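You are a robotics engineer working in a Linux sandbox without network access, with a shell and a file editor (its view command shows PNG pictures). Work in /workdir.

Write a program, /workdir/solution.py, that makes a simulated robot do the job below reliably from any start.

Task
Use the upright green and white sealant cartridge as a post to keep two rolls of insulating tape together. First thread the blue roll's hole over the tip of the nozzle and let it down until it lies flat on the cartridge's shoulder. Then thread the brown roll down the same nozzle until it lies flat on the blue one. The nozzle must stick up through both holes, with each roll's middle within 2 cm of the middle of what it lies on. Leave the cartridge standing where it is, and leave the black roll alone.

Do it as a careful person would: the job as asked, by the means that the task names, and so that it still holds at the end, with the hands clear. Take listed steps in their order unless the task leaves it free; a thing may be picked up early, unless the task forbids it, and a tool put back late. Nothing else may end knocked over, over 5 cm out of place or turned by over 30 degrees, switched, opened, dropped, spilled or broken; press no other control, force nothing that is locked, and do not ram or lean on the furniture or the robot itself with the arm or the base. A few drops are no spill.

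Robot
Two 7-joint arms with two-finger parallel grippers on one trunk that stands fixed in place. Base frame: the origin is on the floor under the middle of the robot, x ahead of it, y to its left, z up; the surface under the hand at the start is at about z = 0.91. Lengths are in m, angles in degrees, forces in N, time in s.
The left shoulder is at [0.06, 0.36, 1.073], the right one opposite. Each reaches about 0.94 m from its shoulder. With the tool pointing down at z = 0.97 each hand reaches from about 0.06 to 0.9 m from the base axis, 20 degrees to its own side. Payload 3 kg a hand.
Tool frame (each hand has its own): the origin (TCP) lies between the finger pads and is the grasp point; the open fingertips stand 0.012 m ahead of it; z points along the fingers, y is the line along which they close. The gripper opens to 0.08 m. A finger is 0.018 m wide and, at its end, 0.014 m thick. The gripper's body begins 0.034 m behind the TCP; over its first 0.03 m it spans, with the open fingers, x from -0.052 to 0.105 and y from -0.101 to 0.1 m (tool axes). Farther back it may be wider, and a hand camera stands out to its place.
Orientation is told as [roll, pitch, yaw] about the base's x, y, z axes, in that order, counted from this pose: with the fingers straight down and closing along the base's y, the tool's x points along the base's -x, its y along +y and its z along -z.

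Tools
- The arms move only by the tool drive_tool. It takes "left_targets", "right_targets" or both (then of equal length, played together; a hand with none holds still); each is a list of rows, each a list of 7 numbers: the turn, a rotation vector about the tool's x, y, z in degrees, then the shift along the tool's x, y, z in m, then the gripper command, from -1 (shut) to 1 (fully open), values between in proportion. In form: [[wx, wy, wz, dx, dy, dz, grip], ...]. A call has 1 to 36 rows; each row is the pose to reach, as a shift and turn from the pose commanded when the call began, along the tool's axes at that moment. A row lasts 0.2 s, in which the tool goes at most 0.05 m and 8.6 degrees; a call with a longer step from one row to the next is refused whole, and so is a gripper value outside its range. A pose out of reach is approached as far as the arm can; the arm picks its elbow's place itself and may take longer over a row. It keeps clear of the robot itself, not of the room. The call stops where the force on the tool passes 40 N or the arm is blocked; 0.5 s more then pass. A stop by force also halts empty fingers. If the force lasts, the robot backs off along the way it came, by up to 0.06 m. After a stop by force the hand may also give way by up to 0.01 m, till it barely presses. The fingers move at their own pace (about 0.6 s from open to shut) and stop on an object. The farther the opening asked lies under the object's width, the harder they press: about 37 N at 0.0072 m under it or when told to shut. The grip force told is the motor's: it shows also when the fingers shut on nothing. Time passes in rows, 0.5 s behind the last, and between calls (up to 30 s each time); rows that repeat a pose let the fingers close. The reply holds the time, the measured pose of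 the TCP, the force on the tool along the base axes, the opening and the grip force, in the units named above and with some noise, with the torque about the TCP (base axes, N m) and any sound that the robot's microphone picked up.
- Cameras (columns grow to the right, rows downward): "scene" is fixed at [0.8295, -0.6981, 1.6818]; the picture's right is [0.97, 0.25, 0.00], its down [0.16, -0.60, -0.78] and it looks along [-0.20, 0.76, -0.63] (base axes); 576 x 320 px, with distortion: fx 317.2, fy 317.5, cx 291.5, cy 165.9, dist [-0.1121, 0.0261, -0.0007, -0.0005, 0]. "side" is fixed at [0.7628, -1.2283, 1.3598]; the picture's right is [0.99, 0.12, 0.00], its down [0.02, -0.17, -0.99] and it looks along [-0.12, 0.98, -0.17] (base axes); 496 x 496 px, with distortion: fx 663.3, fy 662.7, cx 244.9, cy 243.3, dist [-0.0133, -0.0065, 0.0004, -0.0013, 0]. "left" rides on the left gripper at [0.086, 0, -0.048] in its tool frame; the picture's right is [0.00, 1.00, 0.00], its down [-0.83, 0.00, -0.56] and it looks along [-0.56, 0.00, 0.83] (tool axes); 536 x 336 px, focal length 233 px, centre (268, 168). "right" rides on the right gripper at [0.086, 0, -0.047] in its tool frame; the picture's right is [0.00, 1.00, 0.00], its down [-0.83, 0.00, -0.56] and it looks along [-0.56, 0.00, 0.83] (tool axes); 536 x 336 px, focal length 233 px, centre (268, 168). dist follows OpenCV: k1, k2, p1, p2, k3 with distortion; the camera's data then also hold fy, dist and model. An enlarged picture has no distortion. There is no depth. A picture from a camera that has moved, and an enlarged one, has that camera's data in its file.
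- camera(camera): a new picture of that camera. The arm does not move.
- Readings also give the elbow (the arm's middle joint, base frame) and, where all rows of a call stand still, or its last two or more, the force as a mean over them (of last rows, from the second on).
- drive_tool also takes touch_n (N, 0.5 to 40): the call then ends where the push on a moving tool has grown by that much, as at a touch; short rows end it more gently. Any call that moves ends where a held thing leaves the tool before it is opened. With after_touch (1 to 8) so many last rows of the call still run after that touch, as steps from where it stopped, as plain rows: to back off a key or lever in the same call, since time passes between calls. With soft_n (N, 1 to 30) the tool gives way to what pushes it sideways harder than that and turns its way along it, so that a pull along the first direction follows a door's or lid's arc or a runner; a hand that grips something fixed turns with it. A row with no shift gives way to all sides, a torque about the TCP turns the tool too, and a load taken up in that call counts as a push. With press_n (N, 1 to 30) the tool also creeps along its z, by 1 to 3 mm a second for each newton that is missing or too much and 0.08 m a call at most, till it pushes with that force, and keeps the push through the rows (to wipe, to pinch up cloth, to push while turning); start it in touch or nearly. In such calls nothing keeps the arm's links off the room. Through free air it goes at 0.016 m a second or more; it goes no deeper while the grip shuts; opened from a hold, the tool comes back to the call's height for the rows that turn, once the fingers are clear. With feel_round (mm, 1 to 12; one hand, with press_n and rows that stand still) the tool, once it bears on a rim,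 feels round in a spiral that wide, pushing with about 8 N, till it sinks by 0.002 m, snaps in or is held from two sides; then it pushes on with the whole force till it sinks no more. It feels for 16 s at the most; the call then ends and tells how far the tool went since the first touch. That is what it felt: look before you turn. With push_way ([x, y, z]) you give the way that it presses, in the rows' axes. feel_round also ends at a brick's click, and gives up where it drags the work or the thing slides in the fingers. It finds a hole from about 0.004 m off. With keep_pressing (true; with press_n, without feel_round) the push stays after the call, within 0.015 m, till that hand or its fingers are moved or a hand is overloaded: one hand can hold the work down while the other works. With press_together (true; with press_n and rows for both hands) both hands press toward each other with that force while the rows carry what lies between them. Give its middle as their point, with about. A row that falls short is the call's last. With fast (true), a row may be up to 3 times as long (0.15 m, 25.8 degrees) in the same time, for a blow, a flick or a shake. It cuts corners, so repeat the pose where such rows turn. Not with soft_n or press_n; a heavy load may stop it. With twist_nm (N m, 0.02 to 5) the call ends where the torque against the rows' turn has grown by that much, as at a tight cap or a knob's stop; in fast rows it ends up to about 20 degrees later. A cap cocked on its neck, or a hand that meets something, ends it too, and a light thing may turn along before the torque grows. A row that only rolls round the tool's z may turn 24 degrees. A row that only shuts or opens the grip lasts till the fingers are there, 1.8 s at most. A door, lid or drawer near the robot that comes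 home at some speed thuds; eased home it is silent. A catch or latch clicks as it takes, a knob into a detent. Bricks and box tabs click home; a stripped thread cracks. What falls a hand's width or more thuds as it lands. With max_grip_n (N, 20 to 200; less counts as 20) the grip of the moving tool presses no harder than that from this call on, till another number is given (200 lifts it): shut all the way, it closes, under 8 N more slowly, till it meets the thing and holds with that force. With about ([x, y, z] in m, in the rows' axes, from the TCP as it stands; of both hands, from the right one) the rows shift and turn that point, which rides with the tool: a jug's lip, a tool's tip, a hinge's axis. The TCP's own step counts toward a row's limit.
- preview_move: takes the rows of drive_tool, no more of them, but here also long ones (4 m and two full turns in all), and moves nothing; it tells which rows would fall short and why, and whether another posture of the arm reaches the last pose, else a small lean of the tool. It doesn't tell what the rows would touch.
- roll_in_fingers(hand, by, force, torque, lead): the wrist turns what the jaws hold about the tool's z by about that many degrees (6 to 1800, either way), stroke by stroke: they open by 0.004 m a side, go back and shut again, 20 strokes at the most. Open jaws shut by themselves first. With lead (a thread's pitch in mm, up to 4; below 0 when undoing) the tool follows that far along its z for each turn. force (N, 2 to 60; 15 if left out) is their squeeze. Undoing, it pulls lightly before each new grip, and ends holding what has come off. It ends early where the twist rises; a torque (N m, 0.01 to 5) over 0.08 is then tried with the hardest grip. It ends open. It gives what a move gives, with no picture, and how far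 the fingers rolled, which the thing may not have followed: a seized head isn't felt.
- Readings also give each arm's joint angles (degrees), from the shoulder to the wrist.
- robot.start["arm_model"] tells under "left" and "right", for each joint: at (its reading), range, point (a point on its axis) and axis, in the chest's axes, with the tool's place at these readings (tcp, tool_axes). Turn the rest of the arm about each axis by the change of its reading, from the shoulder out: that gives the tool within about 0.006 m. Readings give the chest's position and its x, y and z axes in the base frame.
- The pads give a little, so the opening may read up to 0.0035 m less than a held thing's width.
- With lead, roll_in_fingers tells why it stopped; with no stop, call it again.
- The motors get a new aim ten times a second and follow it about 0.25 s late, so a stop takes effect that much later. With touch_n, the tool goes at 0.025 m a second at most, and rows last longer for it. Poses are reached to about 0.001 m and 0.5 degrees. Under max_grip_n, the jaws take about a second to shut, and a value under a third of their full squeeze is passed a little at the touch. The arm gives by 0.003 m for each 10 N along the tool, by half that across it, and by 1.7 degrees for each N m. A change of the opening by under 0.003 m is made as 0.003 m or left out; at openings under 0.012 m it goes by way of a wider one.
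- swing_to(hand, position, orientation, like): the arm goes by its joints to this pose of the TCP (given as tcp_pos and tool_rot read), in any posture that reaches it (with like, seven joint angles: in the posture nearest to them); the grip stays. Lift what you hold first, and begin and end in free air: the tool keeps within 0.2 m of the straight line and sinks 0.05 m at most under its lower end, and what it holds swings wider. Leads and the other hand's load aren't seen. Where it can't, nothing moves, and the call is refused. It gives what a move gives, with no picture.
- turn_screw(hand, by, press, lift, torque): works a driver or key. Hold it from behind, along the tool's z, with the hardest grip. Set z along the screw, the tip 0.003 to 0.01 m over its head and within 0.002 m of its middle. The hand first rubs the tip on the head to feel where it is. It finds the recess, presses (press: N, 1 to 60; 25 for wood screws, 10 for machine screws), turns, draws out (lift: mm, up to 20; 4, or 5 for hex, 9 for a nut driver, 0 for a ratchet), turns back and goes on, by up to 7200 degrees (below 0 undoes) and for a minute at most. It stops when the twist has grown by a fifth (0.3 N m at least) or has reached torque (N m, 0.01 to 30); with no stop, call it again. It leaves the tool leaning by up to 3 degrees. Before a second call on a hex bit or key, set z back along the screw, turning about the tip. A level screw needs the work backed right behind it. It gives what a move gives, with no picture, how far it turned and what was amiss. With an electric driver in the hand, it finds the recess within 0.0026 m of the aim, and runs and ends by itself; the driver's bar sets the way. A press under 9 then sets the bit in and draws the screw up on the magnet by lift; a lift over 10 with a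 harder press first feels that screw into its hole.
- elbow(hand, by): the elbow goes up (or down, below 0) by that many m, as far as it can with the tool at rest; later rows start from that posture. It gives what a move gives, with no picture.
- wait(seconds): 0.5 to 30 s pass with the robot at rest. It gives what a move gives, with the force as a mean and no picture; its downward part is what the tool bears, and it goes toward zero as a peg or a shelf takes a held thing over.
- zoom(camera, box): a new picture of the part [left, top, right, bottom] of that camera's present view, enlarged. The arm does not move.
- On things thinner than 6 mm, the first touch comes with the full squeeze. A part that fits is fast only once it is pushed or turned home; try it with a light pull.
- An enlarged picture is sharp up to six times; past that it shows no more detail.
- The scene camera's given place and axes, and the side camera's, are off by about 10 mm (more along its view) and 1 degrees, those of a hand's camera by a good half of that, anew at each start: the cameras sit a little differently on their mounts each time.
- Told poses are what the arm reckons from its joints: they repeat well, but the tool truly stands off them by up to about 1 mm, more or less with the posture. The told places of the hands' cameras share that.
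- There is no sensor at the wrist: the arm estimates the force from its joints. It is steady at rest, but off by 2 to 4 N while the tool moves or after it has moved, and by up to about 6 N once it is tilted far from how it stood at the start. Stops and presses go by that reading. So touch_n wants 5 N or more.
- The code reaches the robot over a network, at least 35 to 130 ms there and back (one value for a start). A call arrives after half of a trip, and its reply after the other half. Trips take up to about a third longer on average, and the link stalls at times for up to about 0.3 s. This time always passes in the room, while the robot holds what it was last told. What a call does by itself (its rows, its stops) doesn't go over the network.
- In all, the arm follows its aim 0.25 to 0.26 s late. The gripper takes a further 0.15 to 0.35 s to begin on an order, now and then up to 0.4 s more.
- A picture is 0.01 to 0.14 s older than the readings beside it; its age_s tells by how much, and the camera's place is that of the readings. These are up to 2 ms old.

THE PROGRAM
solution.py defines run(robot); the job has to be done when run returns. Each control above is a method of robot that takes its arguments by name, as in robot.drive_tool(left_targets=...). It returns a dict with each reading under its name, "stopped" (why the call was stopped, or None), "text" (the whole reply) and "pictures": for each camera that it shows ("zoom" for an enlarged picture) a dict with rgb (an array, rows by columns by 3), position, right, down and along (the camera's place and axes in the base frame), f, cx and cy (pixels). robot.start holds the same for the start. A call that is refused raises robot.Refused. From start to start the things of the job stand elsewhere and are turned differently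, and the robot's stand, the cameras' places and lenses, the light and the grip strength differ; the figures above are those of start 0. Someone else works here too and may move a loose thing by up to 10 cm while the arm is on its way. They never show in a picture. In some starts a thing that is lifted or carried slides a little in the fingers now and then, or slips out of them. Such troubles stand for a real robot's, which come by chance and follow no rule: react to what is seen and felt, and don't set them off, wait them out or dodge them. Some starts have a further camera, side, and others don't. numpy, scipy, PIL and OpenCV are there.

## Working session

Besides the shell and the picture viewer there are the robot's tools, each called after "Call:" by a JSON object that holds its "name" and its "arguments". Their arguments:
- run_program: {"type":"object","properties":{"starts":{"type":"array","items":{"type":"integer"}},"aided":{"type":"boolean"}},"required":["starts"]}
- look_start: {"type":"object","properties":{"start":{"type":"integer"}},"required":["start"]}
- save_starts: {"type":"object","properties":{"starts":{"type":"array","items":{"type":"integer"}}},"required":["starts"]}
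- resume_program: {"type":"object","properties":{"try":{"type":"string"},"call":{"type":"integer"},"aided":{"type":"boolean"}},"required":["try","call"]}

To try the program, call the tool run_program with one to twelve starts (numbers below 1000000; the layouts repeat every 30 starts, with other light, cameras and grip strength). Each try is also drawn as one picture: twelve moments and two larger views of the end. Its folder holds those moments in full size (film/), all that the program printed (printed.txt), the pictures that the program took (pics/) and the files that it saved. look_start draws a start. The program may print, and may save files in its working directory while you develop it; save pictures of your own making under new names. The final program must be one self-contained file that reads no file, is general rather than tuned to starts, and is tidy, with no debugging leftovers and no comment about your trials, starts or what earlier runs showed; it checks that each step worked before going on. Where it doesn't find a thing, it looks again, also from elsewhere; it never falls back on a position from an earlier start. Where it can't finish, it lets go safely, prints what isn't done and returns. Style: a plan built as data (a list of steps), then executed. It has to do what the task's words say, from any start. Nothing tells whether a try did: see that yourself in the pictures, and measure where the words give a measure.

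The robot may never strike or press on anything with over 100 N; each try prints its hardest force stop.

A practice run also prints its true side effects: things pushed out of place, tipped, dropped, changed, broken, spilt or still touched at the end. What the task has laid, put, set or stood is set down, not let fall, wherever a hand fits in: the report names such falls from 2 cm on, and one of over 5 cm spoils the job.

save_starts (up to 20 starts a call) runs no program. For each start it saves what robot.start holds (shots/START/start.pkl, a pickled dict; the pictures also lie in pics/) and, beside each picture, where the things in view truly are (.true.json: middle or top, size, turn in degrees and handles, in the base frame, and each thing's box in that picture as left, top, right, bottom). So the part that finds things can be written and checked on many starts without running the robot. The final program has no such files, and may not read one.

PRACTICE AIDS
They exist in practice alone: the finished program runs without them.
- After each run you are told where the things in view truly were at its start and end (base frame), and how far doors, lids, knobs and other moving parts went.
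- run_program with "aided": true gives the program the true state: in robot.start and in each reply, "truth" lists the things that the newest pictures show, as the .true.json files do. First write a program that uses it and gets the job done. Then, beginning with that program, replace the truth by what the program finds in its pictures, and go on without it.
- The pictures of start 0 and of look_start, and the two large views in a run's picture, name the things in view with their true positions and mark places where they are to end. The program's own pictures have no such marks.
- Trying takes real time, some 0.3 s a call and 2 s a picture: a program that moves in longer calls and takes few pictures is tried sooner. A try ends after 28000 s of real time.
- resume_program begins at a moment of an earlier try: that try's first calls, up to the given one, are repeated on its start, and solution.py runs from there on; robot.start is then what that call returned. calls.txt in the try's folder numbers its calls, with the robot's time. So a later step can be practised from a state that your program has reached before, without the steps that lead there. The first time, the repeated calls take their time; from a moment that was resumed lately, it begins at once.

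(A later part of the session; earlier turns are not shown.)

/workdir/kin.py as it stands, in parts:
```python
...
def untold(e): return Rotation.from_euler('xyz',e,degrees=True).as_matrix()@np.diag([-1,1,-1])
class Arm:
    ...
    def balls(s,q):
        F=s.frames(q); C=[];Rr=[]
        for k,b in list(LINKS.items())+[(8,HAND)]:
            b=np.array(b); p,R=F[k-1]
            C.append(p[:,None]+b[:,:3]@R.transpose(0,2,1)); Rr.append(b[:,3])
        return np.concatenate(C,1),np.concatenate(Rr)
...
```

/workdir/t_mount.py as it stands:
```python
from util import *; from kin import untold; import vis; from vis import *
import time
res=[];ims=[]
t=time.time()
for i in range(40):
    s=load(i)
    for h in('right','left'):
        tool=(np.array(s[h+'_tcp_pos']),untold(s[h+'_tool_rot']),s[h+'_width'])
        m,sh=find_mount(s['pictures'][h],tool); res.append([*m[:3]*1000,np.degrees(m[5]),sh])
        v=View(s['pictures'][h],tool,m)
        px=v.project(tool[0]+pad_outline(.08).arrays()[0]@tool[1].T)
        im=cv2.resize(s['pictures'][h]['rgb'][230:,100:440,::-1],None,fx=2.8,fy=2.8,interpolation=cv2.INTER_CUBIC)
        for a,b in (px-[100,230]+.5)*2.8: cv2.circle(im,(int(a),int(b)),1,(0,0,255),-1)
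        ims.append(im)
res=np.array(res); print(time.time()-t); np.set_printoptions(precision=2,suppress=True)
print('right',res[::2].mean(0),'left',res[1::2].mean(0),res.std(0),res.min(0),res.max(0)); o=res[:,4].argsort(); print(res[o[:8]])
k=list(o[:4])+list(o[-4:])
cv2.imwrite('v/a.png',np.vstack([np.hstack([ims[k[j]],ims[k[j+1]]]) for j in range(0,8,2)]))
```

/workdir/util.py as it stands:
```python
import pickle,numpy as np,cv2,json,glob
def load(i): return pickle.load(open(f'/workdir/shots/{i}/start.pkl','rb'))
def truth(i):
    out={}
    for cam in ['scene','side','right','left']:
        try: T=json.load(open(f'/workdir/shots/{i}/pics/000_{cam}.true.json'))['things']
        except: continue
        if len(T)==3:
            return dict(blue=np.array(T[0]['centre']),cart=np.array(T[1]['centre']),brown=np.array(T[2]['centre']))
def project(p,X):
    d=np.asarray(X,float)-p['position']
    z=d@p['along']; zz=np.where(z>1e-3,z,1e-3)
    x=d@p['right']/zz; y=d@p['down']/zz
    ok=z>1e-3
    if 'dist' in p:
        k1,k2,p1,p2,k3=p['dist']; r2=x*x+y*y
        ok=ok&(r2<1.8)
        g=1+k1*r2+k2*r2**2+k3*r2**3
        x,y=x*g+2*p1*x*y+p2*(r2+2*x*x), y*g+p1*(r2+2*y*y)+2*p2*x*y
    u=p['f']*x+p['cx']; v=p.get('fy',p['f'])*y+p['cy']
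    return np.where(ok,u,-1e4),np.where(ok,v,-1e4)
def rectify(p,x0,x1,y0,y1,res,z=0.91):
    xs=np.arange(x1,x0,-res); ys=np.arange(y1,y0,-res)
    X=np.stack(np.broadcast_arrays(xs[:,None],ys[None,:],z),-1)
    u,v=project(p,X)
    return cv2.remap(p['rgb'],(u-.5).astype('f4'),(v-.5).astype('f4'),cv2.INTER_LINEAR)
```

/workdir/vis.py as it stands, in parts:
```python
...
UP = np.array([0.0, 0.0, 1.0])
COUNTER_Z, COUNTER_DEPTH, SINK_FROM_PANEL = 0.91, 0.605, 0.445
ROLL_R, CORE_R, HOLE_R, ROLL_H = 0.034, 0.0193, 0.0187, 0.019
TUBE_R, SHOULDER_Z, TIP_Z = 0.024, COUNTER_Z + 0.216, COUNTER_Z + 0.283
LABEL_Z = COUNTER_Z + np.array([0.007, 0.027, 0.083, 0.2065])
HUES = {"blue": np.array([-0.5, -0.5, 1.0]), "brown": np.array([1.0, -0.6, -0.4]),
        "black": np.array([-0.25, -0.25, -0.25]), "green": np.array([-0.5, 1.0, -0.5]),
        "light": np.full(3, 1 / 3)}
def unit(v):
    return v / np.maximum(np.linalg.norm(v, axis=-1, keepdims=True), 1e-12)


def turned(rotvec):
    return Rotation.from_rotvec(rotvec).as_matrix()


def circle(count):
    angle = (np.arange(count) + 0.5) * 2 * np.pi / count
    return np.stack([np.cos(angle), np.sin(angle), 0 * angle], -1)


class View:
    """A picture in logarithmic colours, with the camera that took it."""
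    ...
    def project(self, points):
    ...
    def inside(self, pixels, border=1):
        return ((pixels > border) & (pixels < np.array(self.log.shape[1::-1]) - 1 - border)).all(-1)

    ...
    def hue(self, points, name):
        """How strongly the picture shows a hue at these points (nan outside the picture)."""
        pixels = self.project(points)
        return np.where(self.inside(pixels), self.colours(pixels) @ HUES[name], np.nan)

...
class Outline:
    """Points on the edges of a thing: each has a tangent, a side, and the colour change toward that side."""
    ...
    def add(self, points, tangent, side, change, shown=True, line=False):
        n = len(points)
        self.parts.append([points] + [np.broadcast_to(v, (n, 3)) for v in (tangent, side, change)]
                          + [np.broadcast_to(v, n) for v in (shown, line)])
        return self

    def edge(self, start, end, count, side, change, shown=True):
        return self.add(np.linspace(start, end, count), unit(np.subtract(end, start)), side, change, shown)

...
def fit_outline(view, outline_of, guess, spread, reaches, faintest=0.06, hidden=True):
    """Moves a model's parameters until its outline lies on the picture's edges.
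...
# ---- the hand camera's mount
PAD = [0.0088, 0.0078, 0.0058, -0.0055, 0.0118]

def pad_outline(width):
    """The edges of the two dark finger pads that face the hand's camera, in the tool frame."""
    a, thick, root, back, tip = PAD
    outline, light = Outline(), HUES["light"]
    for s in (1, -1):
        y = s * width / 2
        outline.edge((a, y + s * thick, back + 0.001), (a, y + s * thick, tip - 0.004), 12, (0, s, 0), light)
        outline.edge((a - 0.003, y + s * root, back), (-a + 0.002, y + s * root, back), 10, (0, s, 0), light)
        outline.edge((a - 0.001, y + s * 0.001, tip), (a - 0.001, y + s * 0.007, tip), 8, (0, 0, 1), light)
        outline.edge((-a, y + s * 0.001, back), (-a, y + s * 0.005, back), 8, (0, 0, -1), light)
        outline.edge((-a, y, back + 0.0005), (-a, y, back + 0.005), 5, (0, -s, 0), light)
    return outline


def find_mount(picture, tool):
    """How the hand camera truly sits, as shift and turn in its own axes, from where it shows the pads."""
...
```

View /workdir/v/a.png

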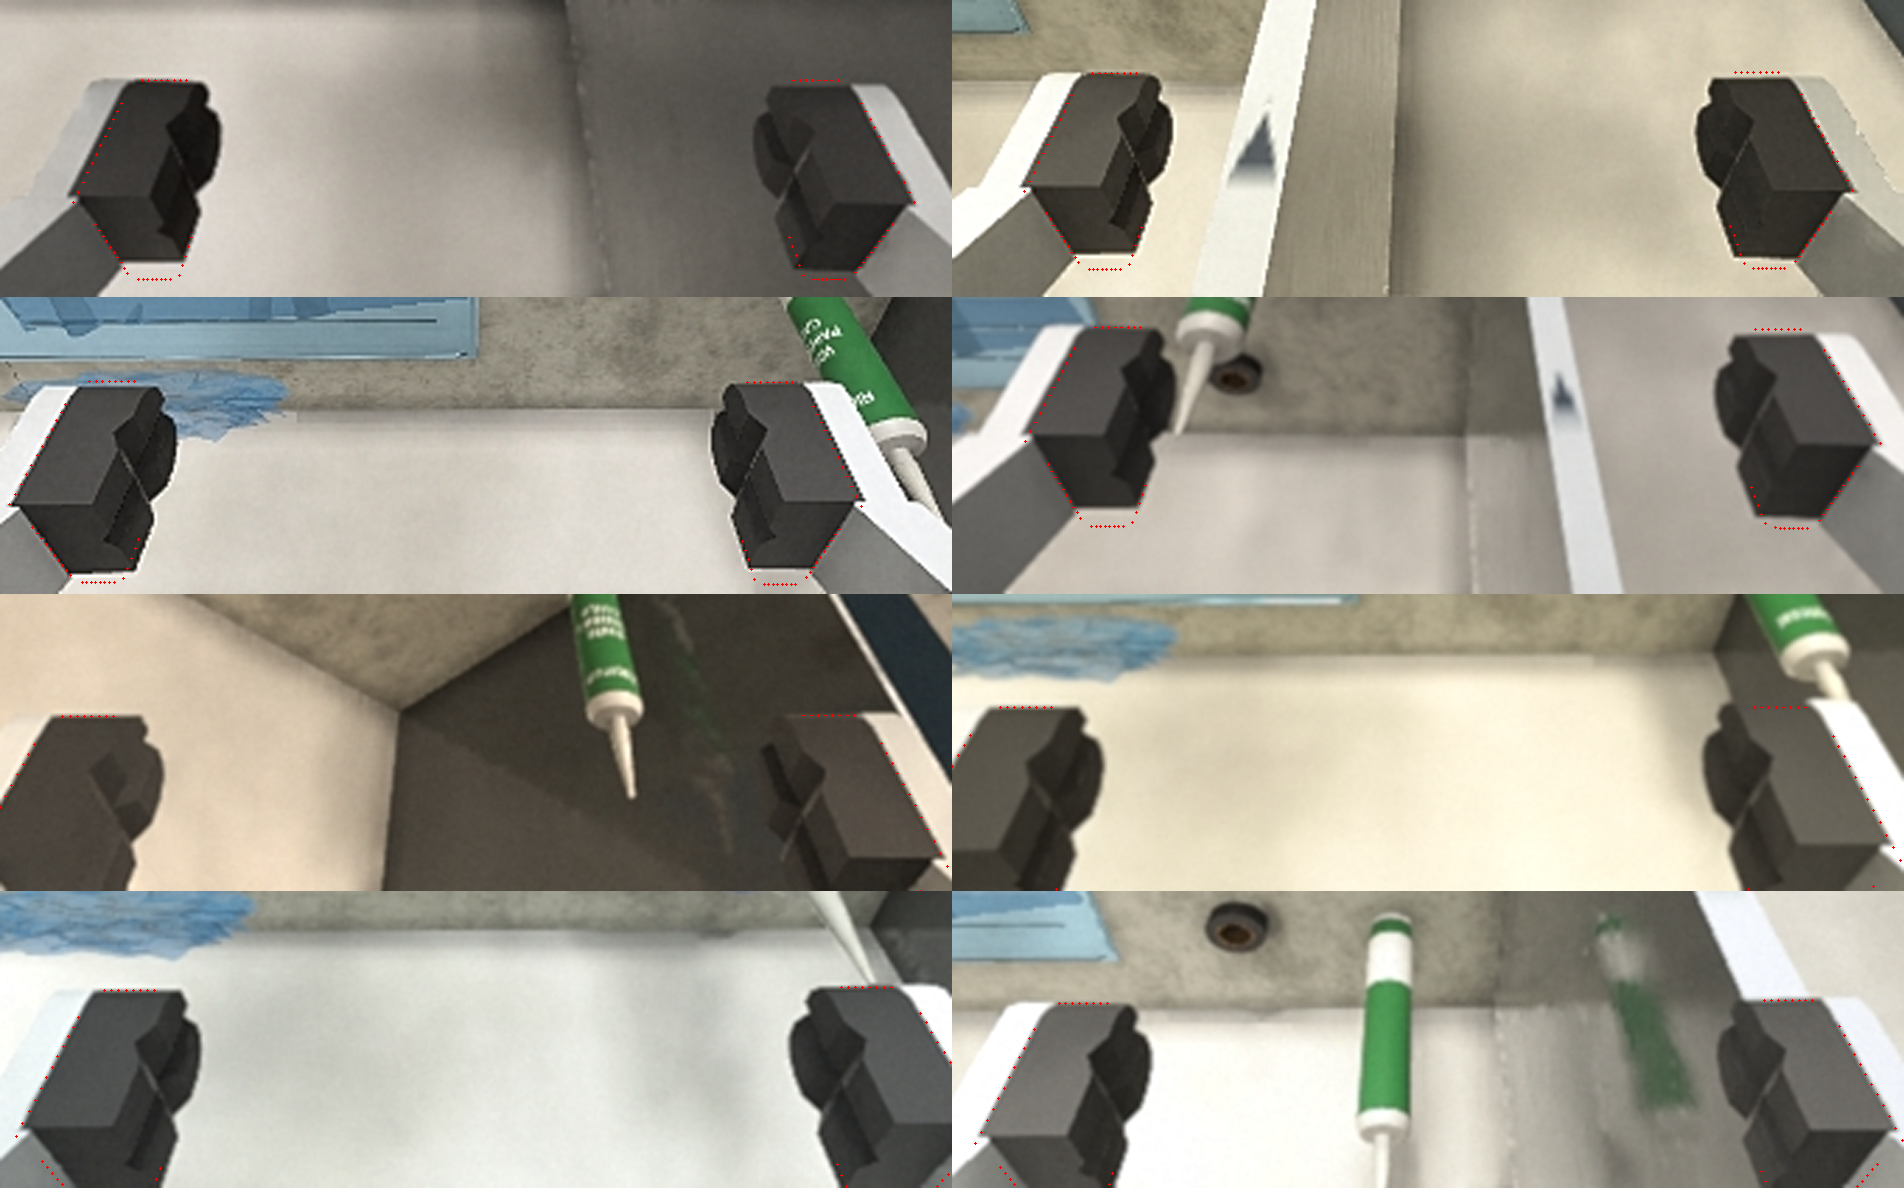

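```bash
cd /workdir; python3 - <<'E'
s=open('vis.py').read()
s=s.replace("PAD = [0.0088, 0.0078, 0.0058, -0.0055, 0.0118]","PAD = [0.00875, 0.009, 0.0082, -0.0055, 0.010]")
s=s.replace("outline.edge((a - 0.001, y + s * 0.001, tip), (a - 0.001, y + s * 0.007, tip)","outline.edge((a - 0.0003, y + s * 0.001, tip), (a - 0.0003, y + s * 0.008, tip)")
s=s.replace("(-a, y + s * 0.005, back), 8","(-a, y + s * 0.007, back), 8").replace("tip - 0.004), 12","tip - 0.002), 12")
s+='''

# ---- the room
class Corner:
    """The counter's front corner at the tall panel: u runs to the back wall, v into the panel."""

    def __init__(self, x, y, yaw):
        self.pose = np.array([x, y, yaw])
        self.origin = np.array([x, y, 0.0])
        self.axes = turned([0, 0, yaw])

    def local(self, points):
        return (points - self.origin) @ self.axes

    def place(self, u, v, z=COUNTER_Z):
        return self.origin + np.stack(np.broadcast_arrays(u, v, z), -1) @ self.axes.T


def search_corner(views, near):
    """The corner whose panel, back wall and sink edges best match the pictures, around a point on the counter."""
    cell, best, found = 0.008, -np.inf, None
    u, v = np.meshgrid(np.arange(-0.72, 0.72, cell), np.arange(-0.8, 0.6, cell), indexing="ij")

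    def shifted(grid, du, dv):
        return np.roll(grid, (-round(du / cell), -round(dv / cell)), (0, 1))

    def edges(grid, axis, length, full):
        step = np.nan_to_num(np.roll(grid, -1, axis) - np.roll(grid, 1, axis))
        run = uniform_filter1d(np.clip(step / full, -1, 1), round(length / cell), 1 - axis)
        return maximum_filter1d(run, 3, axis)

    for yaw in np.radians(np.arange(-72, 73, 3)):
        points = Corner(*near[:2], yaw).place(u, v)
        score = 0
        for view in views:
            pixels = view.project(points)
            colours = np.where(view.inside(pixels)[..., None], view.colours(pixels), np.nan)
            light, blue = colours.mean(-1), colours[..., 2] - colours[..., 0]
            score = (score + 2 * shifted(edges(-light, 1, COUNTER_DEPTH, 0.3), COUNTER_DEPTH / 2, 0)
                     + shifted(edges(light, 0, SINK_FROM_PANEL, 0.2), COUNTER_DEPTH, -SINK_FROM_PANEL / 2)
                     + shifted(edges(-blue, 1, 0.48, 0.15), 0.26, -SINK_FROM_PANEL)
                     + shifted(edges(blue, 0, 0.4, 0.15), 0.02, -SINK_FROM_PANEL - 0.2))
        score[(u > 0.02) | (u < -COUNTER_DEPTH) | (v < 0) | (v > 0.55)] = -np.inf
        if score.max() > best:
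            best, found = score.max(), Corner(*points.reshape(-1, 3)[score.argmax(), :2], yaw)
    return found, best


def corner_outline(pose, eye):
    corner = Corner(*pose)
    at, (u, v, _) = corner.place, corner.axes.T
    light, blue, top = HUES["light"], np.array([-1.0, 0, 1.0]), COUNTER_Z + 0.002
    facing = corner.local(eye)[1] < -0.03
    return (Outline()
            .edge(at(0.02, 0), at(COUNTER_DEPTH - 0.02, 0), 50, -v, light, facing)
            .edge(at(0, 0, COUNTER_Z + 0.02), at(0, 0, COUNTER_Z + 0.4), 20, -u, light, facing)
            .edge(at(COUNTER_DEPTH, -0.03), at(COUNTER_DEPTH, -0.5), 30, u, light, facing)
            .edge(at(0.04, -SINK_FROM_PANEL, top), at(0.48, -SINK_FROM_PANEL, top), 25, -v, blue)
            .edge(at(SINK_FRONT, -0.47, top), at(SINK_FRONT, -0.75, top), 12, u, blue)
            .edge(at(SINK_BACK, -0.47, top), at(SINK_BACK, -0.75, top), 12, -u, blue))

SINK_FRONT, SINK_BACK = 0.02, 0.505

# ---- the cartridge
def search_cartridge(views):
    """The place where the pictures together best show the green label with white below it."""
    x, y = np.meshgrid(np.arange(0.1, 1.15, 0.008), np.arange(-1, 1, 0.008))
    feet = np.stack([x, y, 0 * x], -1).reshape(-1, 1, 3)
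    heights = np.linspace(LABEL_Z[2] + 0.012, LABEL_Z[3] - 0.012, 6)[:, None] * UP
    score = 0
    for view in views:
        toward = unit((view.origin - feet) * [1, 1, 0])
        front, aside = feet + TUBE_R * toward, 1.7 * TUBE_R * np.cross(UP, toward)

        def green(points):
            return np.clip(np.nan_to_num(view.hue(points, "green")) / 0.3 - 0.5, 0, 1).mean(1)

        plain = np.array([LABEL_Z[1:3].mean(), LABEL_Z[2] - 0.012, LABEL_Z[3] + 0.012])[:, None] * UP
        score = score + np.maximum(green(front + heights) + 0.3 * green(front + LABEL_Z[:2].mean() * UP)
                                   - green(front + plain)
                                   - (green(feet + aside + heights) + green(feet - aside + heights)) / 2, 0)
    return feet[score.argmax(), 0, :2], score.max()


def cartridge_outline(xy, eye, top=LABEL_Z[3]):
    foot = np.array([*xy[:2], 0.0])
    toward = (eye - foot) * [1, 1, 0]
    gap = max(np.linalg.norm(toward), 1e-6)
    toward, cosine = toward / gap, min(TUBE_R / gap, 1.0)
    outline, green, ring = Outline(), HUES["green"], circle(48)
    for s in (1, -1):
        out = cosine * toward + s * np.sqrt(1 - cosine ** 2) * np.cross(UP, toward)
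        outline.edge(foot + TUBE_R * out + (LABEL_Z[2] + 0.005) * UP, foot + TUBE_R * out + (top - 0.005) * UP,
                     14, -out, green, cosine < 0.8)
    for z, green_side in zip(LABEL_Z[1:], (-UP, UP, -UP)):
        outline.add(foot + TUBE_R * ring + z * UP, np.cross(UP, ring), green_side, green,
                    (ring @ toward > cosine + 0.2) & (z <= top))
    return outline


# ---- the rolls
def search_roll(view, colour, centres, axes=np.eye(3)):
    """How much the picture looks like the roll at each of these middles."""
    top = centres[:, None] + ROLL_H / 2 * axes[:, 2]
    face = top + np.concatenate([r * circle(10) for r in (0.0235, 0.030)]) @ axes.T
    around = top + 0.052 * circle(12) @ axes.T
    on, off = view.hue(face, colour), view.hue(around, colour)
    level = np.nan_to_num(np.sort(off, 1)[:, 4:5], nan=np.inf)
    match = np.clip(np.nan_to_num(on - level) / ROLL_CONTRAST[colour], -0.5, 1).mean(1)
    if colour == "black":
        for other in ("blue", "brown"):
            match = match - np.maximum(search_roll(view, other, centres, axes), 0)
    return match

ROLL_CONTRAST = {"blue": 0.8, "brown": 0.35, "black": 0.55}

def roll_outline(centre, axes, eye, colour, covered=False):
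    ring = circle(48) @ axes.T
    up = axes[:, 2] * np.sign((eye - centre) @ axes[:, 2])
    tangent, top, bottom = np.cross(up, ring), centre + ROLL_H / 2 * up, centre - ROLL_H / 2 * up
    facing = (unit(eye - centre - ROLL_R * ring) * ring).sum(1)
    change = HUES[colour] + (0.4 * HUES["black"] if colour != "black" else 0)
    return (Outline()
            .add(top + (ROLL_R - 0.0003) * ring, tangent, -ring, change, facing < 0)
            .add(bottom + (ROLL_R - 0.0003) * ring, tangent, -ring, change, (facing > 0) & (not covered))
            .add(top + CORE_R * ring, tangent, ring, np.array([0.7, 0.5, -0.2]), line=True))
'''
open('vis.py','w').write(s)
E
python3 t_mount.py
cat > t_find.py <<'E'
from util import *; from kin import untold; import vis; from vis import *
import time,sys
np.set_printoptions(precision=1,suppress=True,linewidth=200)
R={}
for i in range(int(sys.argv[1]),int(sys.argv[2])):
    s=load(i);T=truth(i);V={};t=time.time()
    for c,p in s['pictures'].items():
        if c in('left','right'):
            tool=(np.array(s[c+'_tcp_pos']),untold(s[c+'_tool_rot']),s[c+'_width'])
            V[c]=View(p,tool,find_mount(p,tool)[0])
        elif c=='scene': V[c]=View(p)
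    xy,sc=search_cartridge(list(V.values()))
    co,cs=search_corner(list(V.values()),xy)
    o=[];poses=[]
    for c in('right','left'):
        v=V[c]
        x,sh,cv=fit_outline(v,lambda x:cartridge_outline(x,v.origin),xy,[.01,.01],(6,4,2))
        p,sh2,cv=fit_outline(v,lambda x:corner_outline(x,v.origin),co.pose,[.015,.015,.03],(7,5,3,2))
        o+=[c[0],(x-T['cart'][:2])*1000,'%.2f'%sh,(p-co.pose)*[1000,1000,57.3],'%.2f'%sh2]
        if sh>.5 and sh2>.35: poses.append(p-[*(x-T['cart'][:2]),0])
    u,w=np.meshgrid(np.arange(.0,.6,.004),np.arange(-.55,0,.004)); C=co.place(u.ravel(),w.ravel(),.9195)
    for col in('blue','brown','black'):
        S=sum(maximum_filter1d(maximum_filter1d(np.maximum(search_roll(v,col,C),0).reshape(u.shape),3,0),3,1).ravel()**2 for v in V.values())
        o+=[col,(C[S.argmax()]-T[col])[:2]*1000 if col in T else C[S.argmax()][:2]*1000,'%.1f'%S.max()]
        if col=='black': R.setdefault(i%30,{'p':[]})['black']=C[S.argmax()]
    R[i%30]['p']+=poses
    print(i,(xy-T['cart'][:2])*1000,'%.1f'%sc,'room %.0f %.1f'%(np.degrees(co.pose[2]),cs),*o)
print(time.time()-t)
pickle.dump(R,open('rooms1.pkl','wb'))
E
python3 t_find.py 0 40
```

```text
9.048181533813477
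right [-0.61 -1.46  2.23 -0.03  0.93] left [-0.64  1.28  0.45  0.01  0.97] [3.19 3.25 6.78 0.33 0.05] [ -8.3   -7.   -11.31  -0.72   0.81] [ 7.59  8.84 17.67  0.72  1.  ]
[[ 4.95 -4.11 -2.44 -0.58  0.81]
 [ 2.14 -4.29 13.17 -0.07  0.83]
 [ 3.16 -2.61 14.14  0.4   0.84]
 [ 3.64 -2.13  0.99  0.15  0.85]
 [-0.95 -4.64 10.76  0.02  0.85]
 [ 3.22 -4.96 -2.66  0.34  0.86]
 [ 3.58 -2.88  4.46  0.2   0.87]
 [-7.66  0.63 -7.27 -0.72  0.87]]
0 [ 1. 13.] 2.9 room 0 9.5 r [-3.6 -3.7] 0.66 [ 5.4  0.7 -0.2] 0.83 l [-5.   5.2] 0.52 [-3.6  5.5  0.4] 1.00 blue [-3. -1.] 1.5 brown [-11.   6.] 1.7 black [ 824. -126.] 1.9
1 [-1.  5.] 2.9 room 0 10.5 r [-0.2 -3.5] 0.57 [ 9.8  4.3 -0.3] 0.86 l [-9.5 -4.1] 0.66 [-8.2 -2.6 -0.2] 0.58 blue [-1. -1.] 1.4 brown [101. 148.] 1.1 black [740. -74.] 1.5
2 [21.  5.] 1.8 room 0 8.9 r [13.6 -0.8] 0.11 [-17.5   2.9   0.3] 0.84 l [27.5 13.6] 0.24 [-12.4   1.8  -0.7] 0.61 blue [ 5. -1.] 1.3 brown [10.  0.] 1.0 black [452. 222.] 2.1
3 [  6. -15.] 1.8 room 0 5.0 r [-1.9 -1.5] 0.75 [ 1.7 18.3 -0.2] 0.95 l [  6. -15.] 0.00 [0. 0. 0.] 0.00 blue [ -2. -19.] 0.9 brown [ -2. -11.] 0.9 black [ 720. -186.] 1.2
4 [-6.  6.] 2.5 room 0 10.9 r [4.7 5.3] 0.53 [ 5.7 -4.1  0.5] 0.88 l [-0.   1.2] 0.77 [-2.6 -7.6 -0.2] 0.64 blue [-10.   1.] 1.4 brown [-8.  9.] 1.7 black [892.  26.] 2.2
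5 [17. 24.] 1.5 room 0 7.3 r [-4.8 -1.4] 0.76 [ 1.3 -0.4 -1.6] 0.58 l [17. 24.] 0.00 [-2.8  3.2  0.4] 0.88 blue [-2.  0.] 0.9 brown [4. 4.] 1.0 black [756. -78.] 1.5
6 [-3.  0.] 3.6 room 0 12.0 r [-1.7 -4. ] 0.60 [-11.   -4.3  -0.4] 0.80 l [-0.4  2.4] 0.56 [-3.3 -1.3 -0.5] 0.74 blue [-5. -2.] 1.0 brown [-3.  1.] 1.5 black [864. -82.] 2.1
7 [15. 20.] 1.8 room 0 7.6 r [-1.9  0.4] 0.55 [-6.7 -8.1 -0.4] 0.85 l [15. 20.] 0.00 [0. 0. 0.] 0.00 blue [5. 4.] 0.9 brown [21.  2.] 0.7 black [ 868. -218.] 1.3
8 [3. 7.] 3.2 room 0 10.3 r [-3.2  7.2] 0.66 [-2.6  4.6  0.5] 0.79 l [2.2 1.3] 0.88 [-1.4  0.6 -0.4] 0.75 blue [6. 2.] 1.3 brown [-2. -3.] 1.5 black [856. 174.] 2.1
9 [-4.  6.] 2.9 room 0 10.7 r [3.  2.3] 0.89 [7.8 5.5 0.3] 0.78 l [-3.5  1.2] 0.64 [-1.9  4.5 -0.6] 0.49 blue [-5. -2.] 1.0 brown [-9.  2.] 1.5 black [ 688. -114.] 1.8
10 [ 1. -4.] 2.8 room 0 11.0 r [ 3.1 -6. ] 0.85 [11.7  3.1 -0.4] 0.87 l [ 1.6 -4.6] 0.58 [ 5.6  7.5 -1.1] 0.64 blue [ 1. -6.] 1.5 brown [-1. -2.] 1.4 black [948. -86.] 1.6
11 [13. -6.] 3.2 room 0 9.5 r [-4.6  0.5] 0.71 [ 1.6 15.1 -1.1] 0.73 l [-3.  -2.3] 0.65 [-6.6  9.7 -0.8] 0.53 blue [20. -7.] 0.9 brown [-7.  1.] 0.9 black [1092.  278.] 1.4
12 [3. 7.] 2.6 room -45 7.6 r [5.4 0.2] 0.93 [14.  -5.1 -0.2] 0.88 l [-11.9   0.6] 0.88 [-2.4 -4.7  0.3] 0.65 blue [-2.6 -1.4] 1.4 brown [-1.7  5. ] 1.6 black [ 622.1 -455.9] 1.5
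13 [ 3. -1.] 2.1 room 0 6.5 r [0.9 0.9] 0.88 [-9.7  2.1 -0. ] 0.94 l [ 3. -1.] 0.00 [0. 0. 0.] 0.00 blue [12. -6.] 1.0 brown [12. -7.] 1.0 black [ 740. -178.] 1.2
14 [6. 3.] 2.8 room 0 8.9 r [ 7.4 -2.3] 0.91 [ 1.2  4.4 -0.1] 0.87 l [ 8.7 -3.2] 0.88 [-9.4  7.6 -0.7] 0.75 blue [1. 1.] 1.3 brown [-1. 10.] 1.4 black [852.  14.] 2.0
15 [-7. 12.] 3.2 room 0 10.2 r [-9.1  2.1] 0.54 [-9.   1.  -0.1] 0.86 l [4.6 1.8] 0.58 [ 8.5 -0.9 -0.2] 0.65 blue [-7.  5.] 1.3 brown [-8.  5.] 1.4 black [868. -22.] 2.2
16 [-2. -1.] 2.2 room 0 9.1 r [ 3.5 -6.5] 0.89 [-3.1  7.5 -0.5] 0.81 l [ 6.  -7.9] 0.70 [11.5 13.4 -2.5] 0.60 blue [-12.  -6.] 1.4 brown [-10.  -7.] 1.7 black [1044. -138.] 1.2
17 [ 7. -4.] 3.1 room 0 10.9 r [-1.5  1.4] 0.68 [-5.3  8.3  0.4] 0.82 l [-3.7 -2. ] 0.78 [-1.9  2.6 -0.5] 0.70 blue [-1. -9.] 1.0 brown [-3. -5.] 1.6 black [884. -86.] 2.2
18 [ -1. -11.] 2.6 room -45 9.8 r [8.6 4.2] 0.67 [ 8.6  5.7 -0.3] 0.71 l [ 4.5 -2.9] 0.94 [ 1.3 -0.  -0.4] 0.85 blue [-0.1 -5.1] 1.7 brown [ 1.3 -3.3] 1.8 black [ 829.3 -302.4] 2.3
19 [-2. 10.] 2.5 room 0 7.8 r [-1.7 -3.5] 0.48 [-7.8 -5.1 -0.8] 0.83 l [ 3.  -2.8] 0.49 [10.5 -9.9 -0.8] 0.86 blue [ 9. 19.] 0.6 brown [4. 0.] 1.6 black [ 840. -134.] 1.8
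20 [-3.  1.] 2.5 room 0 11.5 r [-4.  4.] 0.64 [-0.3  7.2  0.5] 0.85 l [-2.5  3.3] 0.83 [ 6.6  4.5 -0.2] 0.55 blue [-8. -2.] 1.5 brown [-11.   3.] 1.2 black [760. -82.] 2.4
21 [2. 4.] 2.9 room 0 12.4 r [ 0.1 -5.5] 0.78 [-0.7  2.1 -0.8] 0.79 l [ 1.9 -0.5] 0.87 [ 4.9  6.1 -1.1] 0.49 blue [ 4. -6.] 1.6 brown [1. 1.] 1.3 black [812. -82.] 2.2
22 [ 0. -7.] 2.5 room 0 9.0 r [ -4.6 -11. ] 0.79 [-1.3 -2.8 -0.1] 0.76 l [-0.5  4.8] 0.47 [ 8.5  7.5 -0.4] 0.51 blue [ 0. -5.] 1.0 brown [-8. 16.] 1.0 black [864. 114.] 1.5
23 [ 2. -3.] 3.1 room 0 11.3 r [1. 1.] 0.83 [ 6.6 -2.4  0.3] 0.85 l [1.4 5. ] 0.72 [ 4.7 -1.4 -0.7] 0.59 blue [-5.  7.] 1.4 brown [-14.   6.] 1.3 black [ 824. -122.] 2.0
24 [  8. -11.] 3.2 room 45 7.7 r [ 2.3 -4.8] 0.58 [-12.5   6.6  -0.5] 0.92 l [-3.3 -1.6] 0.84 [-9.6  9.8 -0.1] 0.67 blue [ 11.  -24.9] 0.6 brown [  7.9 -25.1] 1.0 black [721.9 584.1] 1.7
25 [-4. -3.] 3.0 room -45 8.0 r [-0.3 -0.3] 0.88 [  5.5 -16.1  -0.1] 0.87 l [-6.6 -9. ] 0.90 [0. 0. 0.] 0.00 blue [-13.2   6.3] 0.6 brown [-13.8   8.2] 1.2 black [ 611.5 -717. ] 1.9
26 [8. 2.] 2.8 room 0 10.8 r [-1.7  1.6] 0.72 [-8.6  8.   0.1] 0.92 l [-0.4  0.7] 0.77 [ 2.   2.9 -1.1] 0.52 blue [-10.   1.] 1.1 brown [28. -4.] 1.0 black [ 800. -130.] 1.6
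27 [ 7. 10.] 2.3 room 0 9.7 r [4.5 0.1] 0.89 [  1.3 -10.7  -0. ] 0.92 l [0.1 7.9] 0.52 [-0.5 -6.4 -0.9] 0.61 blue [-3.  4.] 1.0 brown [-1.  9.] 1.3 black [1096.  -70.] 1.4
28 [-1. 13.] 3.3 room 0 8.6 r [0.3 8. ] 0.93 [11.7 10.5  0.6] 0.84 l [-11.9  -0.3] 0.71 [ 5.7  3.7 -2.5] 0.48 blue [7. 4.] 1.1 brown [-15.   7.] 1.1 black [876. -78.] 1.7
29 [7. 6.] 2.2 room 0 10.1 r [-0.2 -3.7] 0.90 [ 1.5  1.5 -0.4] 0.90 l [ 8.2 -4.3] 0.78 [20.5  8.4 -2.1] 0.50 blue [0. 2.] 1.5 brown [-11.   1.] 1.8 black [1040. -126.] 2.3
30 [ 1. 13.] 3.4 room 0 10.8 r [-3.2  0.7] 0.76 [ -6.9 -10.8  -0. ] 0.80 l [-4.3  1.8] 0.87 [ -3.4 -15.1  -0.4] 0.51 blue [1. 3.] 1.9 brown [-3. 10.] 1.7 black [ 832. -122.] 2.2
31 [-1. -3.] 2.6 room 0 10.1 r [ 1.  -1.6] 0.89 [-0.6 13.2 -0.4] 0.89 l [-3.2 -5.9] 0.56 [ 3.1 11.6 -1.2] 0.52 blue [-5. -9.] 1.4 brown [-15.  -8.] 0.9 black [ 712. -102.] 1.4
32 [-3.  5.] 1.9 room 0 8.7 r [5.7 0. ] 0.64 [-2.1  9.6 -0.2] 0.88 l [ 2.7 -1.7] 0.49 [-2.4  8.2 -0.7] 0.79 blue [ 1. -5.] 1.9 brown [ 6. -4.] 1.3 black [448. 218.] 2.5
33 [-10.   9.] 2.0 room 0 6.1 r [6.1 6.7] 0.88 [ 8.1 -4.9  0.6] 0.85 l [-10.   9.] 0.00 [0. 0. 0.] 0.00 blue [-18.   1.] 0.9 brown [-14.  -3.] 0.7 black [ 708. -178.] 1.4
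34 [  2. -10.] 2.6 room 0 11.0 r [14.6  6.5] 0.78 [6.7 2.7 0.7] 0.74 l [3.2 1. ] 0.67 [ 3.1  3.8 -0.4] 0.57 blue [-6. -7.] 1.1 brown [-8. -3.] 1.4 black [896.  14.] 1.8
35 [-7. 16.] 2.5 room 0 8.7 r [-0.6  2.6] 0.79 [ 0.4 -8.9 -0.2] 0.81 l [-2.8  0.1] 0.69 [-7.1 -8.9  0.1] 1.00 blue [-6.  4.] 1.4 brown [-4.  4.] 1.9 black [752. -74.] 2.4
36 [-3. -8.] 2.8 room 0 9.7 r [-5.7 -2.9] 0.71 [-1.3  5.2 -0.6] 0.84 l [-3.8  3.2] 0.55 [ 8.1  4.2 -0.2] 0.51 blue [-25. -38.] 0.6 brown [-15. -35.] 1.3 black [ 856. -106.] 1.1
37 [-9.  4.] 2.1 room 0 7.9 r [-9.3 -4.1] 0.59 [ 5.3 -1.1 -0.2] 0.92 l [-9.  4.] 0.00 [0. 0. 0.] 0.00 blue [-7.  4.] 1.3 brown [-15.   2.] 1.0 black [ 828. -226.] 1.6
38 [ 3. -1.] 3.3 room 0 10.4 r [-3.6  0.1] 0.86 [-2.3  8.5 -0.3] 0.83 l [6.3 0.2] 0.88 [7.8 6.  0. ] 0.65 blue [-2. -2.] 1.5 brown [-10.   1.] 1.7 black [848. 170.] 2.2
39 [-12.  -2.] 3.6 room 0 9.9 r [ -9.6 -10.8] 0.82 [-4.4 10.3 -0.2] 0.67 l [-11.6  -5.1] 0.65 [-2.1  6.  -0.1] 0.52 blue [-1. -2.] 1.4 brown [-1. -2.] 1.2 black [ 692. -118.] 1.5
2.1232478618621826/workdir/vis.py:292: RuntimeWarning: overflow encountered in divide
  match = np.clip(np.nan_to_num(on - level) / ROLL_CONTRAST[colour], -0.5, 1).mean(1)
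```

```bash
cd /workdir
cat > feas.py <<'E'
from util import *; from kin import *; from vis import *
import sys
RM=pickle.load(open('rooms1.pkl','rb'))
def room(i):
    P=np.array(RM[i]['p']); m=np.median(P,0) if len(P) else None
    yaw=np.round(m[2]/(np.pi/4))*np.pi/4
    # remove yaw error about the middle of the panel
    c=Corner(m[0],m[1],m[2]); mid=c.place(.3,0); c2=Corner(0,0,yaw); o=mid-c2.place(.3,0)
    return Corner(o[0],o[1],yaw)
def clear(C,r,co,cart,rolls,top=SHOULDER_Z):
    L=co.local(C); u,v,z=L[...,0],L[...,1],L[...,2]
    d=np.hypot(np.maximum(-u,0),np.maximum(-v,0))
    d=np.minimum(d,COUNTER_DEPTH-u)
    d=np.minimum(d,np.hypot(np.maximum(-u,0),np.maximum(z-np.where(v<-.44,.93,.905),0)))
    def cyl(c,R,t): return np.hypot(np.maximum(np.hypot(C[...,0]-c[0],C[...,1]-c[1])-R,0),np.maximum(z-t,0))
    d=np.minimum(d,cyl(cart,.024,top)); d=np.minimum(d,cyl(cart,.003,TIP_Z))
    for c in rolls: d=np.minimum(d,cyl(c,.034,.929))
    d=np.minimum(d,np.hypot(C[...,0]+.14,C[...,1])-.06)
    return d-r
if __name__=='__main__':
  for i in range(30):
    T=truth(i); co=room(i); bl=RM[i]['black']
    print(i,'cart',co.local(T['cart'])[:2].round(3),'blue',co.local(T['blue'])[:2].round(3),'brown',co.local(T['brown'])[:2].round(3))
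    for h in('right','left'):
        A=Arm(h); line=''
        H=np.arange(-90,181,5.)
        for name,c,z,ths,e in(('top',T['cart'],1.215,(40,50,60,70),.006),('dn',T['cart'],1.143,(40,50,60),.006),('blue',T['blue'],.927,(20,40,50),.006),('brown',T['brown'],.927,(20,40,50),.006)):
            line+=' | '+name
            for th in ths:
                f=np.c_[np.cos(np.radians(H)),np.sin(np.radians(H))]
                P=np.c_[c[:2]-e*f,0*H+z]
                q,ix=A.ik(P,aim(H,th+0*H),3)
                ok=(np.minimum(q-A.lo,A.hi-q)>.05).all(1); q,ix=q[ok],ix[ok]
                if len(q)==0: line+='   --  '; continue
                C,r=A.balls(q)
                d=clear(C,r,co,T['cart'],[x for x in (T['blue'],T['brown'],bl) if x is not c])
                d[:,-6:]+=.02; d[:,-12:-8]+=.01
                d=d.min(1); s=np.minimum(d,.015)+np.minimum(q[:,3],1)*.005; k=s.argmax()
                line+=' %3.0f/%3.0f'%(d[k]*1000,np.degrees(q[k,3]))
        print('   ',h[0],line)
E
time python3 feas.py
```

```text
0 cart [ 0.448 -0.183] blue [ 0.048 -0.055] brown [ 0.288 -0.378]
    r  | top   --    49/ 48  46/ 58  44/ 58 | dn  16/ 43  22/ 57  27/ 60 | blue  -6/123  17/128  17/131 | brown  29/ 82  24/ 76  17/101
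    l  | top   --     --    16/ 47  30/ 53 | dn   --    20/ 46  18/ 55 | blue  -6/141  17/143  16/146 | brown   --    29/ 59  17/ 62
1 cart [ 0.233 -0.226] blue [ 0.029 -0.038] brown [ 0.219 -0.371]
    r  | top  25/ 63  25/ 83  19/ 91  21/ 99 | dn  15/ 65  22/ 91  19/ 98 | blue  -9/119   6/128  13/109 | brown  17/114  20/130  16/130
    l  | top  15/ 97  25/111  19/114  20/106 | dn  15/104  22/115  19/115 | blue  -9/158   6/137  13/158 | brown  17/ 93  20/ 96  16/ 97
2 cart [ 0.163 -0.03 ] blue [ 0.255 -0.07 ] brown [ 0.05  -0.339]
    r  | top   --     4/ 48  21/ 57  15/ 59 | dn -12/ 41   4/ 60  21/ 62 | blue   --    20/ 59  23/ 59 | brown  23/114  29/ 99  17/ 75
    l  | top -12/134   4/164  21/166  15/168 | dn -12/142   4/144  21/169 | blue   3/146  20/155  15/162 | brown  29/159  29/171  29/171
3 cart [ 0.479 -0.098] blue [ 0.367 -0.096] brown [ 0.167 -0.292]
    r  | top  15/ 74  18/ 84  19/ 90  21/ 94 | dn  16/ 82  18/ 90  19/ 94 | blue  17/101  19/111  16/111 | brown  29/142  29/132  23/126
    l  | top  12/ 64  18/ 72  19/ 78  21/ 83 | dn  16/ 70  18/ 80  19/ 84 | blue  17/ 96  19/105  15/115 | brown  29/107  29/114  17/115
4 cart [ 0.439 -0.126] blue [ 0.291 -0.123] brown [ 0.285 -0.383]
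    r  | top   --     --     --     --   | dn   --     --     --   | blue   --    29/ 47  23/ 56 | brown  29/ 59  26/ 60  23/ 61
    l  | top   --    15/ 48  22/ 58  22/ 59 | dn  16/ 44  15/ 58  22/ 61 | blue  16/ 91  23/ 99  19/ 78 | brown  24/ 59  21/ 57  16/ 72
5 cart [ 0.318 -0.07 ] blue [ 0.213 -0.1  ] brown [ 0.067 -0.22 ]
    r  | top   --    17/ 40  20/ 56  23/ 61 | dn   6/ 31  17/ 55  20/ 59 | blue  21/ 72  17/ 89  17/ 88 | brown  29/ 96  19/ 98  23/104
    l  | top  20/ 56  17/ 67  20/ 74  23/ 79 | dn  16/ 65  17/ 75  20/ 81 | blue  17/ 95  17/109  16/119 | brown  29/115  19/125  18/119
6 cart [ 0.274 -0.251] blue [ 0.484 -0.163] brown [ 0.194 -0.394]
    r  | top  29/ 57  23/ 59  19/ 77  17/ 87 | dn  16/ 58  16/ 65  19/ 85 | blue   --   -46/ 42 -27/ 36 | brown  24/112  16/123  20/126
    l  | top  35/ 76  16/ 94  19/103  17/103 | dn  16/ 85  16/100  19/106 | blue -58/ 30 -15/ 58  -1/ 66 | brown  26/ 83  16/ 98  16/ 83
7 cart [ 0.572 -0.26 ] blue [ 0.074 -0.114] brown [ 0.198 -0.356]
    r  | top -10/ 37   7/ 59  24/ 58  19/ 61 | dn  -9/ 54   7/ 66  16/ 62 | blue  16/146  19/156  20/160 | brown  29/133  29/124  23/122
    l  | top   --     --     --     --   | dn   --     --     --   | blue  16/133  19/140  15/140 | brown  29/ 66  29/ 80  23/ 83
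8 cart [ 0.346 -0.037] blue [ 0.403 -0.15 ] brown [ 0.275 -0.253]
    r  | top   --     --     --     --   | dn   --     --     --   | blue   --     --     --   | brown  29/ 41  29/ 58  23/ 58
    l  | top  -5/ 84  11/ 84  20/ 88  24/ 83 | dn  -5/ 90  11/ 94  20/ 94 | blue  16/ 73  21/ 87  19/ 57 | brown  29/ 94  24/ 99  17/108
9 cart [ 0.334 -0.065] blue [ 0.243 -0.191] brown [ 0.071 -0.279]
    r  | top  22/ 61  19/ 73  23/ 78  17/ 82 | dn  16/ 70  19/ 78  23/ 83 | blue  26/ 72  22/ 94  23/102 | brown  18/124  29/118  23/115
    l  | top  22/ 77  19/ 87  23/ 92  17/100 | dn  16/ 85  19/ 94  23/ 98 | blue  26/102  22/116  19/107 | brown  16/123  29/129  23/130
10 cart [ 0.177 -0.331] blue [ 0.045 -0.163] brown [ 0.071 -0.291]
    r  | top  50/ 57  49/ 59  46/ 61  44/ 61 | dn  16/ 60  22/ 64  27/ 64 | blue  29/ 60  22/ 60  17/ 72 | brown  29/ 57  24/ 61  17/ 71
    l  | top  50/ 40  49/ 58  46/ 60  44/ 58 | dn  16/ 58  22/ 58  27/ 58 | blue  20/ 96  18/113  17/116 | brown  23/ 75  24/ 82  17/ 96
11 cart [ 0.394 -0.034] blue [ 0.291 -0.171] brown [ 0.154 -0.215]
    r  | top   --     --     --     --   | dn   --     --     --   | blue   --    29/ 57  21/ 59 | brown  29/ 59  29/ 61  23/ 72
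    l  | top -21/ 32  -3/ 31   9/ 38  20/ 31 | dn  -8/ 40   5/ 45  17/ 43 | blue  29/ 70  25/ 96  16/ 92 | brown  29/104  21/119  20/114
12 cart [ 0.241 -0.034] blue [ 0.055 -0.07 ] brown [ 0.111 -0.195]
    r  | top  -8/ 98   8/ 73  17/104  20/107 | dn  -8/103   8/ 81  17/108 | blue   7/127  15/126  18/125 | brown  29/120  27/115  23/117
    l  | top   --     --     --     --   | dn   --     --     --   | blue   7/ 87  15/ 96  18/101 | brown  29/ 58  27/ 74  23/ 79
13 cart [ 0.4  -0.08] blue [ 0.415 -0.177] brown [ 0.183 -0.224]
    r  | top  16/ 91  20/ 98  22/103  17/107 | dn  16/ 97  20/103  22/107 | blue  19/ 99  16/110  16/102 | brown  29/132  23/126  22/134
    l  | top  16/ 77  20/ 83  22/ 88  17/ 97 | dn  16/ 86  20/ 90  22/ 94 | blue  22/ 68  16/ 83  12/ 93 | brown  28/115  17/123  17/116
14 cart [ 0.318 -0.146] blue [ 0.167 -0.074] brown [ 0.265 -0.383]
    r  | top   --     --     --    44/ 40 | dn   --     --    27/ 45 | blue   9/ 58  17/ 73  23/ 73 | brown  29/ 58  25/ 62  15/ 63
    l  | top  16/ 64  22/ 73  27/ 79  34/ 80 | dn  16/ 72  22/ 79  27/ 81 | blue   9/107  17/109  21/110 | brown   --    23/ 58  17/ 58
15 cart [ 0.445 -0.121] blue [ 0.189 -0.18 ] brown [ 0.082 -0.4  ]
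    r  | top   --     --     --     --   | dn   --     --     --   | blue  29/ 58  22/ 85  16/ 90 | brown  29/127  29/115  23/108
    l  | top  16/ 52  17/ 62  17/ 69  17/ 71 | dn  16/ 60  17/ 70  17/ 74 | blue  29/108  22/120  16/115 | brown  29/103  29/111  23/112
16 cart [ 0.131 -0.273] blue [ 0.149 -0.126] brown [ 0.043 -0.253]
    r  | top  50/ 40  49/ 58  46/ 60  44/ 59 | dn  16/ 58  22/ 59  27/ 61 | blue   --     --     --   | brown  16/ 78  26/ 59  23/ 62
    l  | top   --     --    46/ 30  44/ 46 | dn   --     --    27/ 49 | blue   --    16/ 57  19/ 63 | brown  20/ 58  22/ 58  22/ 72
17 cart [ 0.266 -0.177] blue [ 0.462 -0.178] brown [ 0.236 -0.29 ]
    r  | top  19/ 69  28/ 84  15/ 89  25/ 98 | dn  16/ 79  22/ 92  15/ 95 | blue   --    15/ 51  17/ 51 | brown  18/117  16/125  21/121
    l  | top  50/104  49/109  24/ 83  19/100 | dn  16/110  22/114  15/107 | blue -33/ 34 -23/ 58 -23/ 69 | brown  18/ 95  16/106  21/106
18 cart [ 0.196 -0.07 ] blue [ 0.047 -0.049] brown [ 0.075 -0.299]
    r  | top  28/ 57  17/ 62  20/ 69  23/ 72 | dn  16/ 62  17/ 69  20/ 74 | blue  -8/ 65  11/ 80  20/ 87 | brown  29/106  29/ 97  23/ 94
    l  | top   --     --     --     --   | dn   --     --     --   | blue  -8/ 76  11/ 87  20/ 87 | brown  29/ 72  29/ 83  23/ 86Traceback (most recent call last):
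  File "/workdir/feas.py", line 22, in <module>
    T=truth(i); co=room(i); bl=RM[i]['black']
                   ~~~~^^^
  File "/workdir/feas.py", line 6, in room
    yaw=np.round(m[2]/(np.pi/4))*np.pi/4
                 ~^^^
TypeError: 'NoneType' object is not subscriptable

real	0m12.268s
user	0m12.129s
sys	0m0.307s
```

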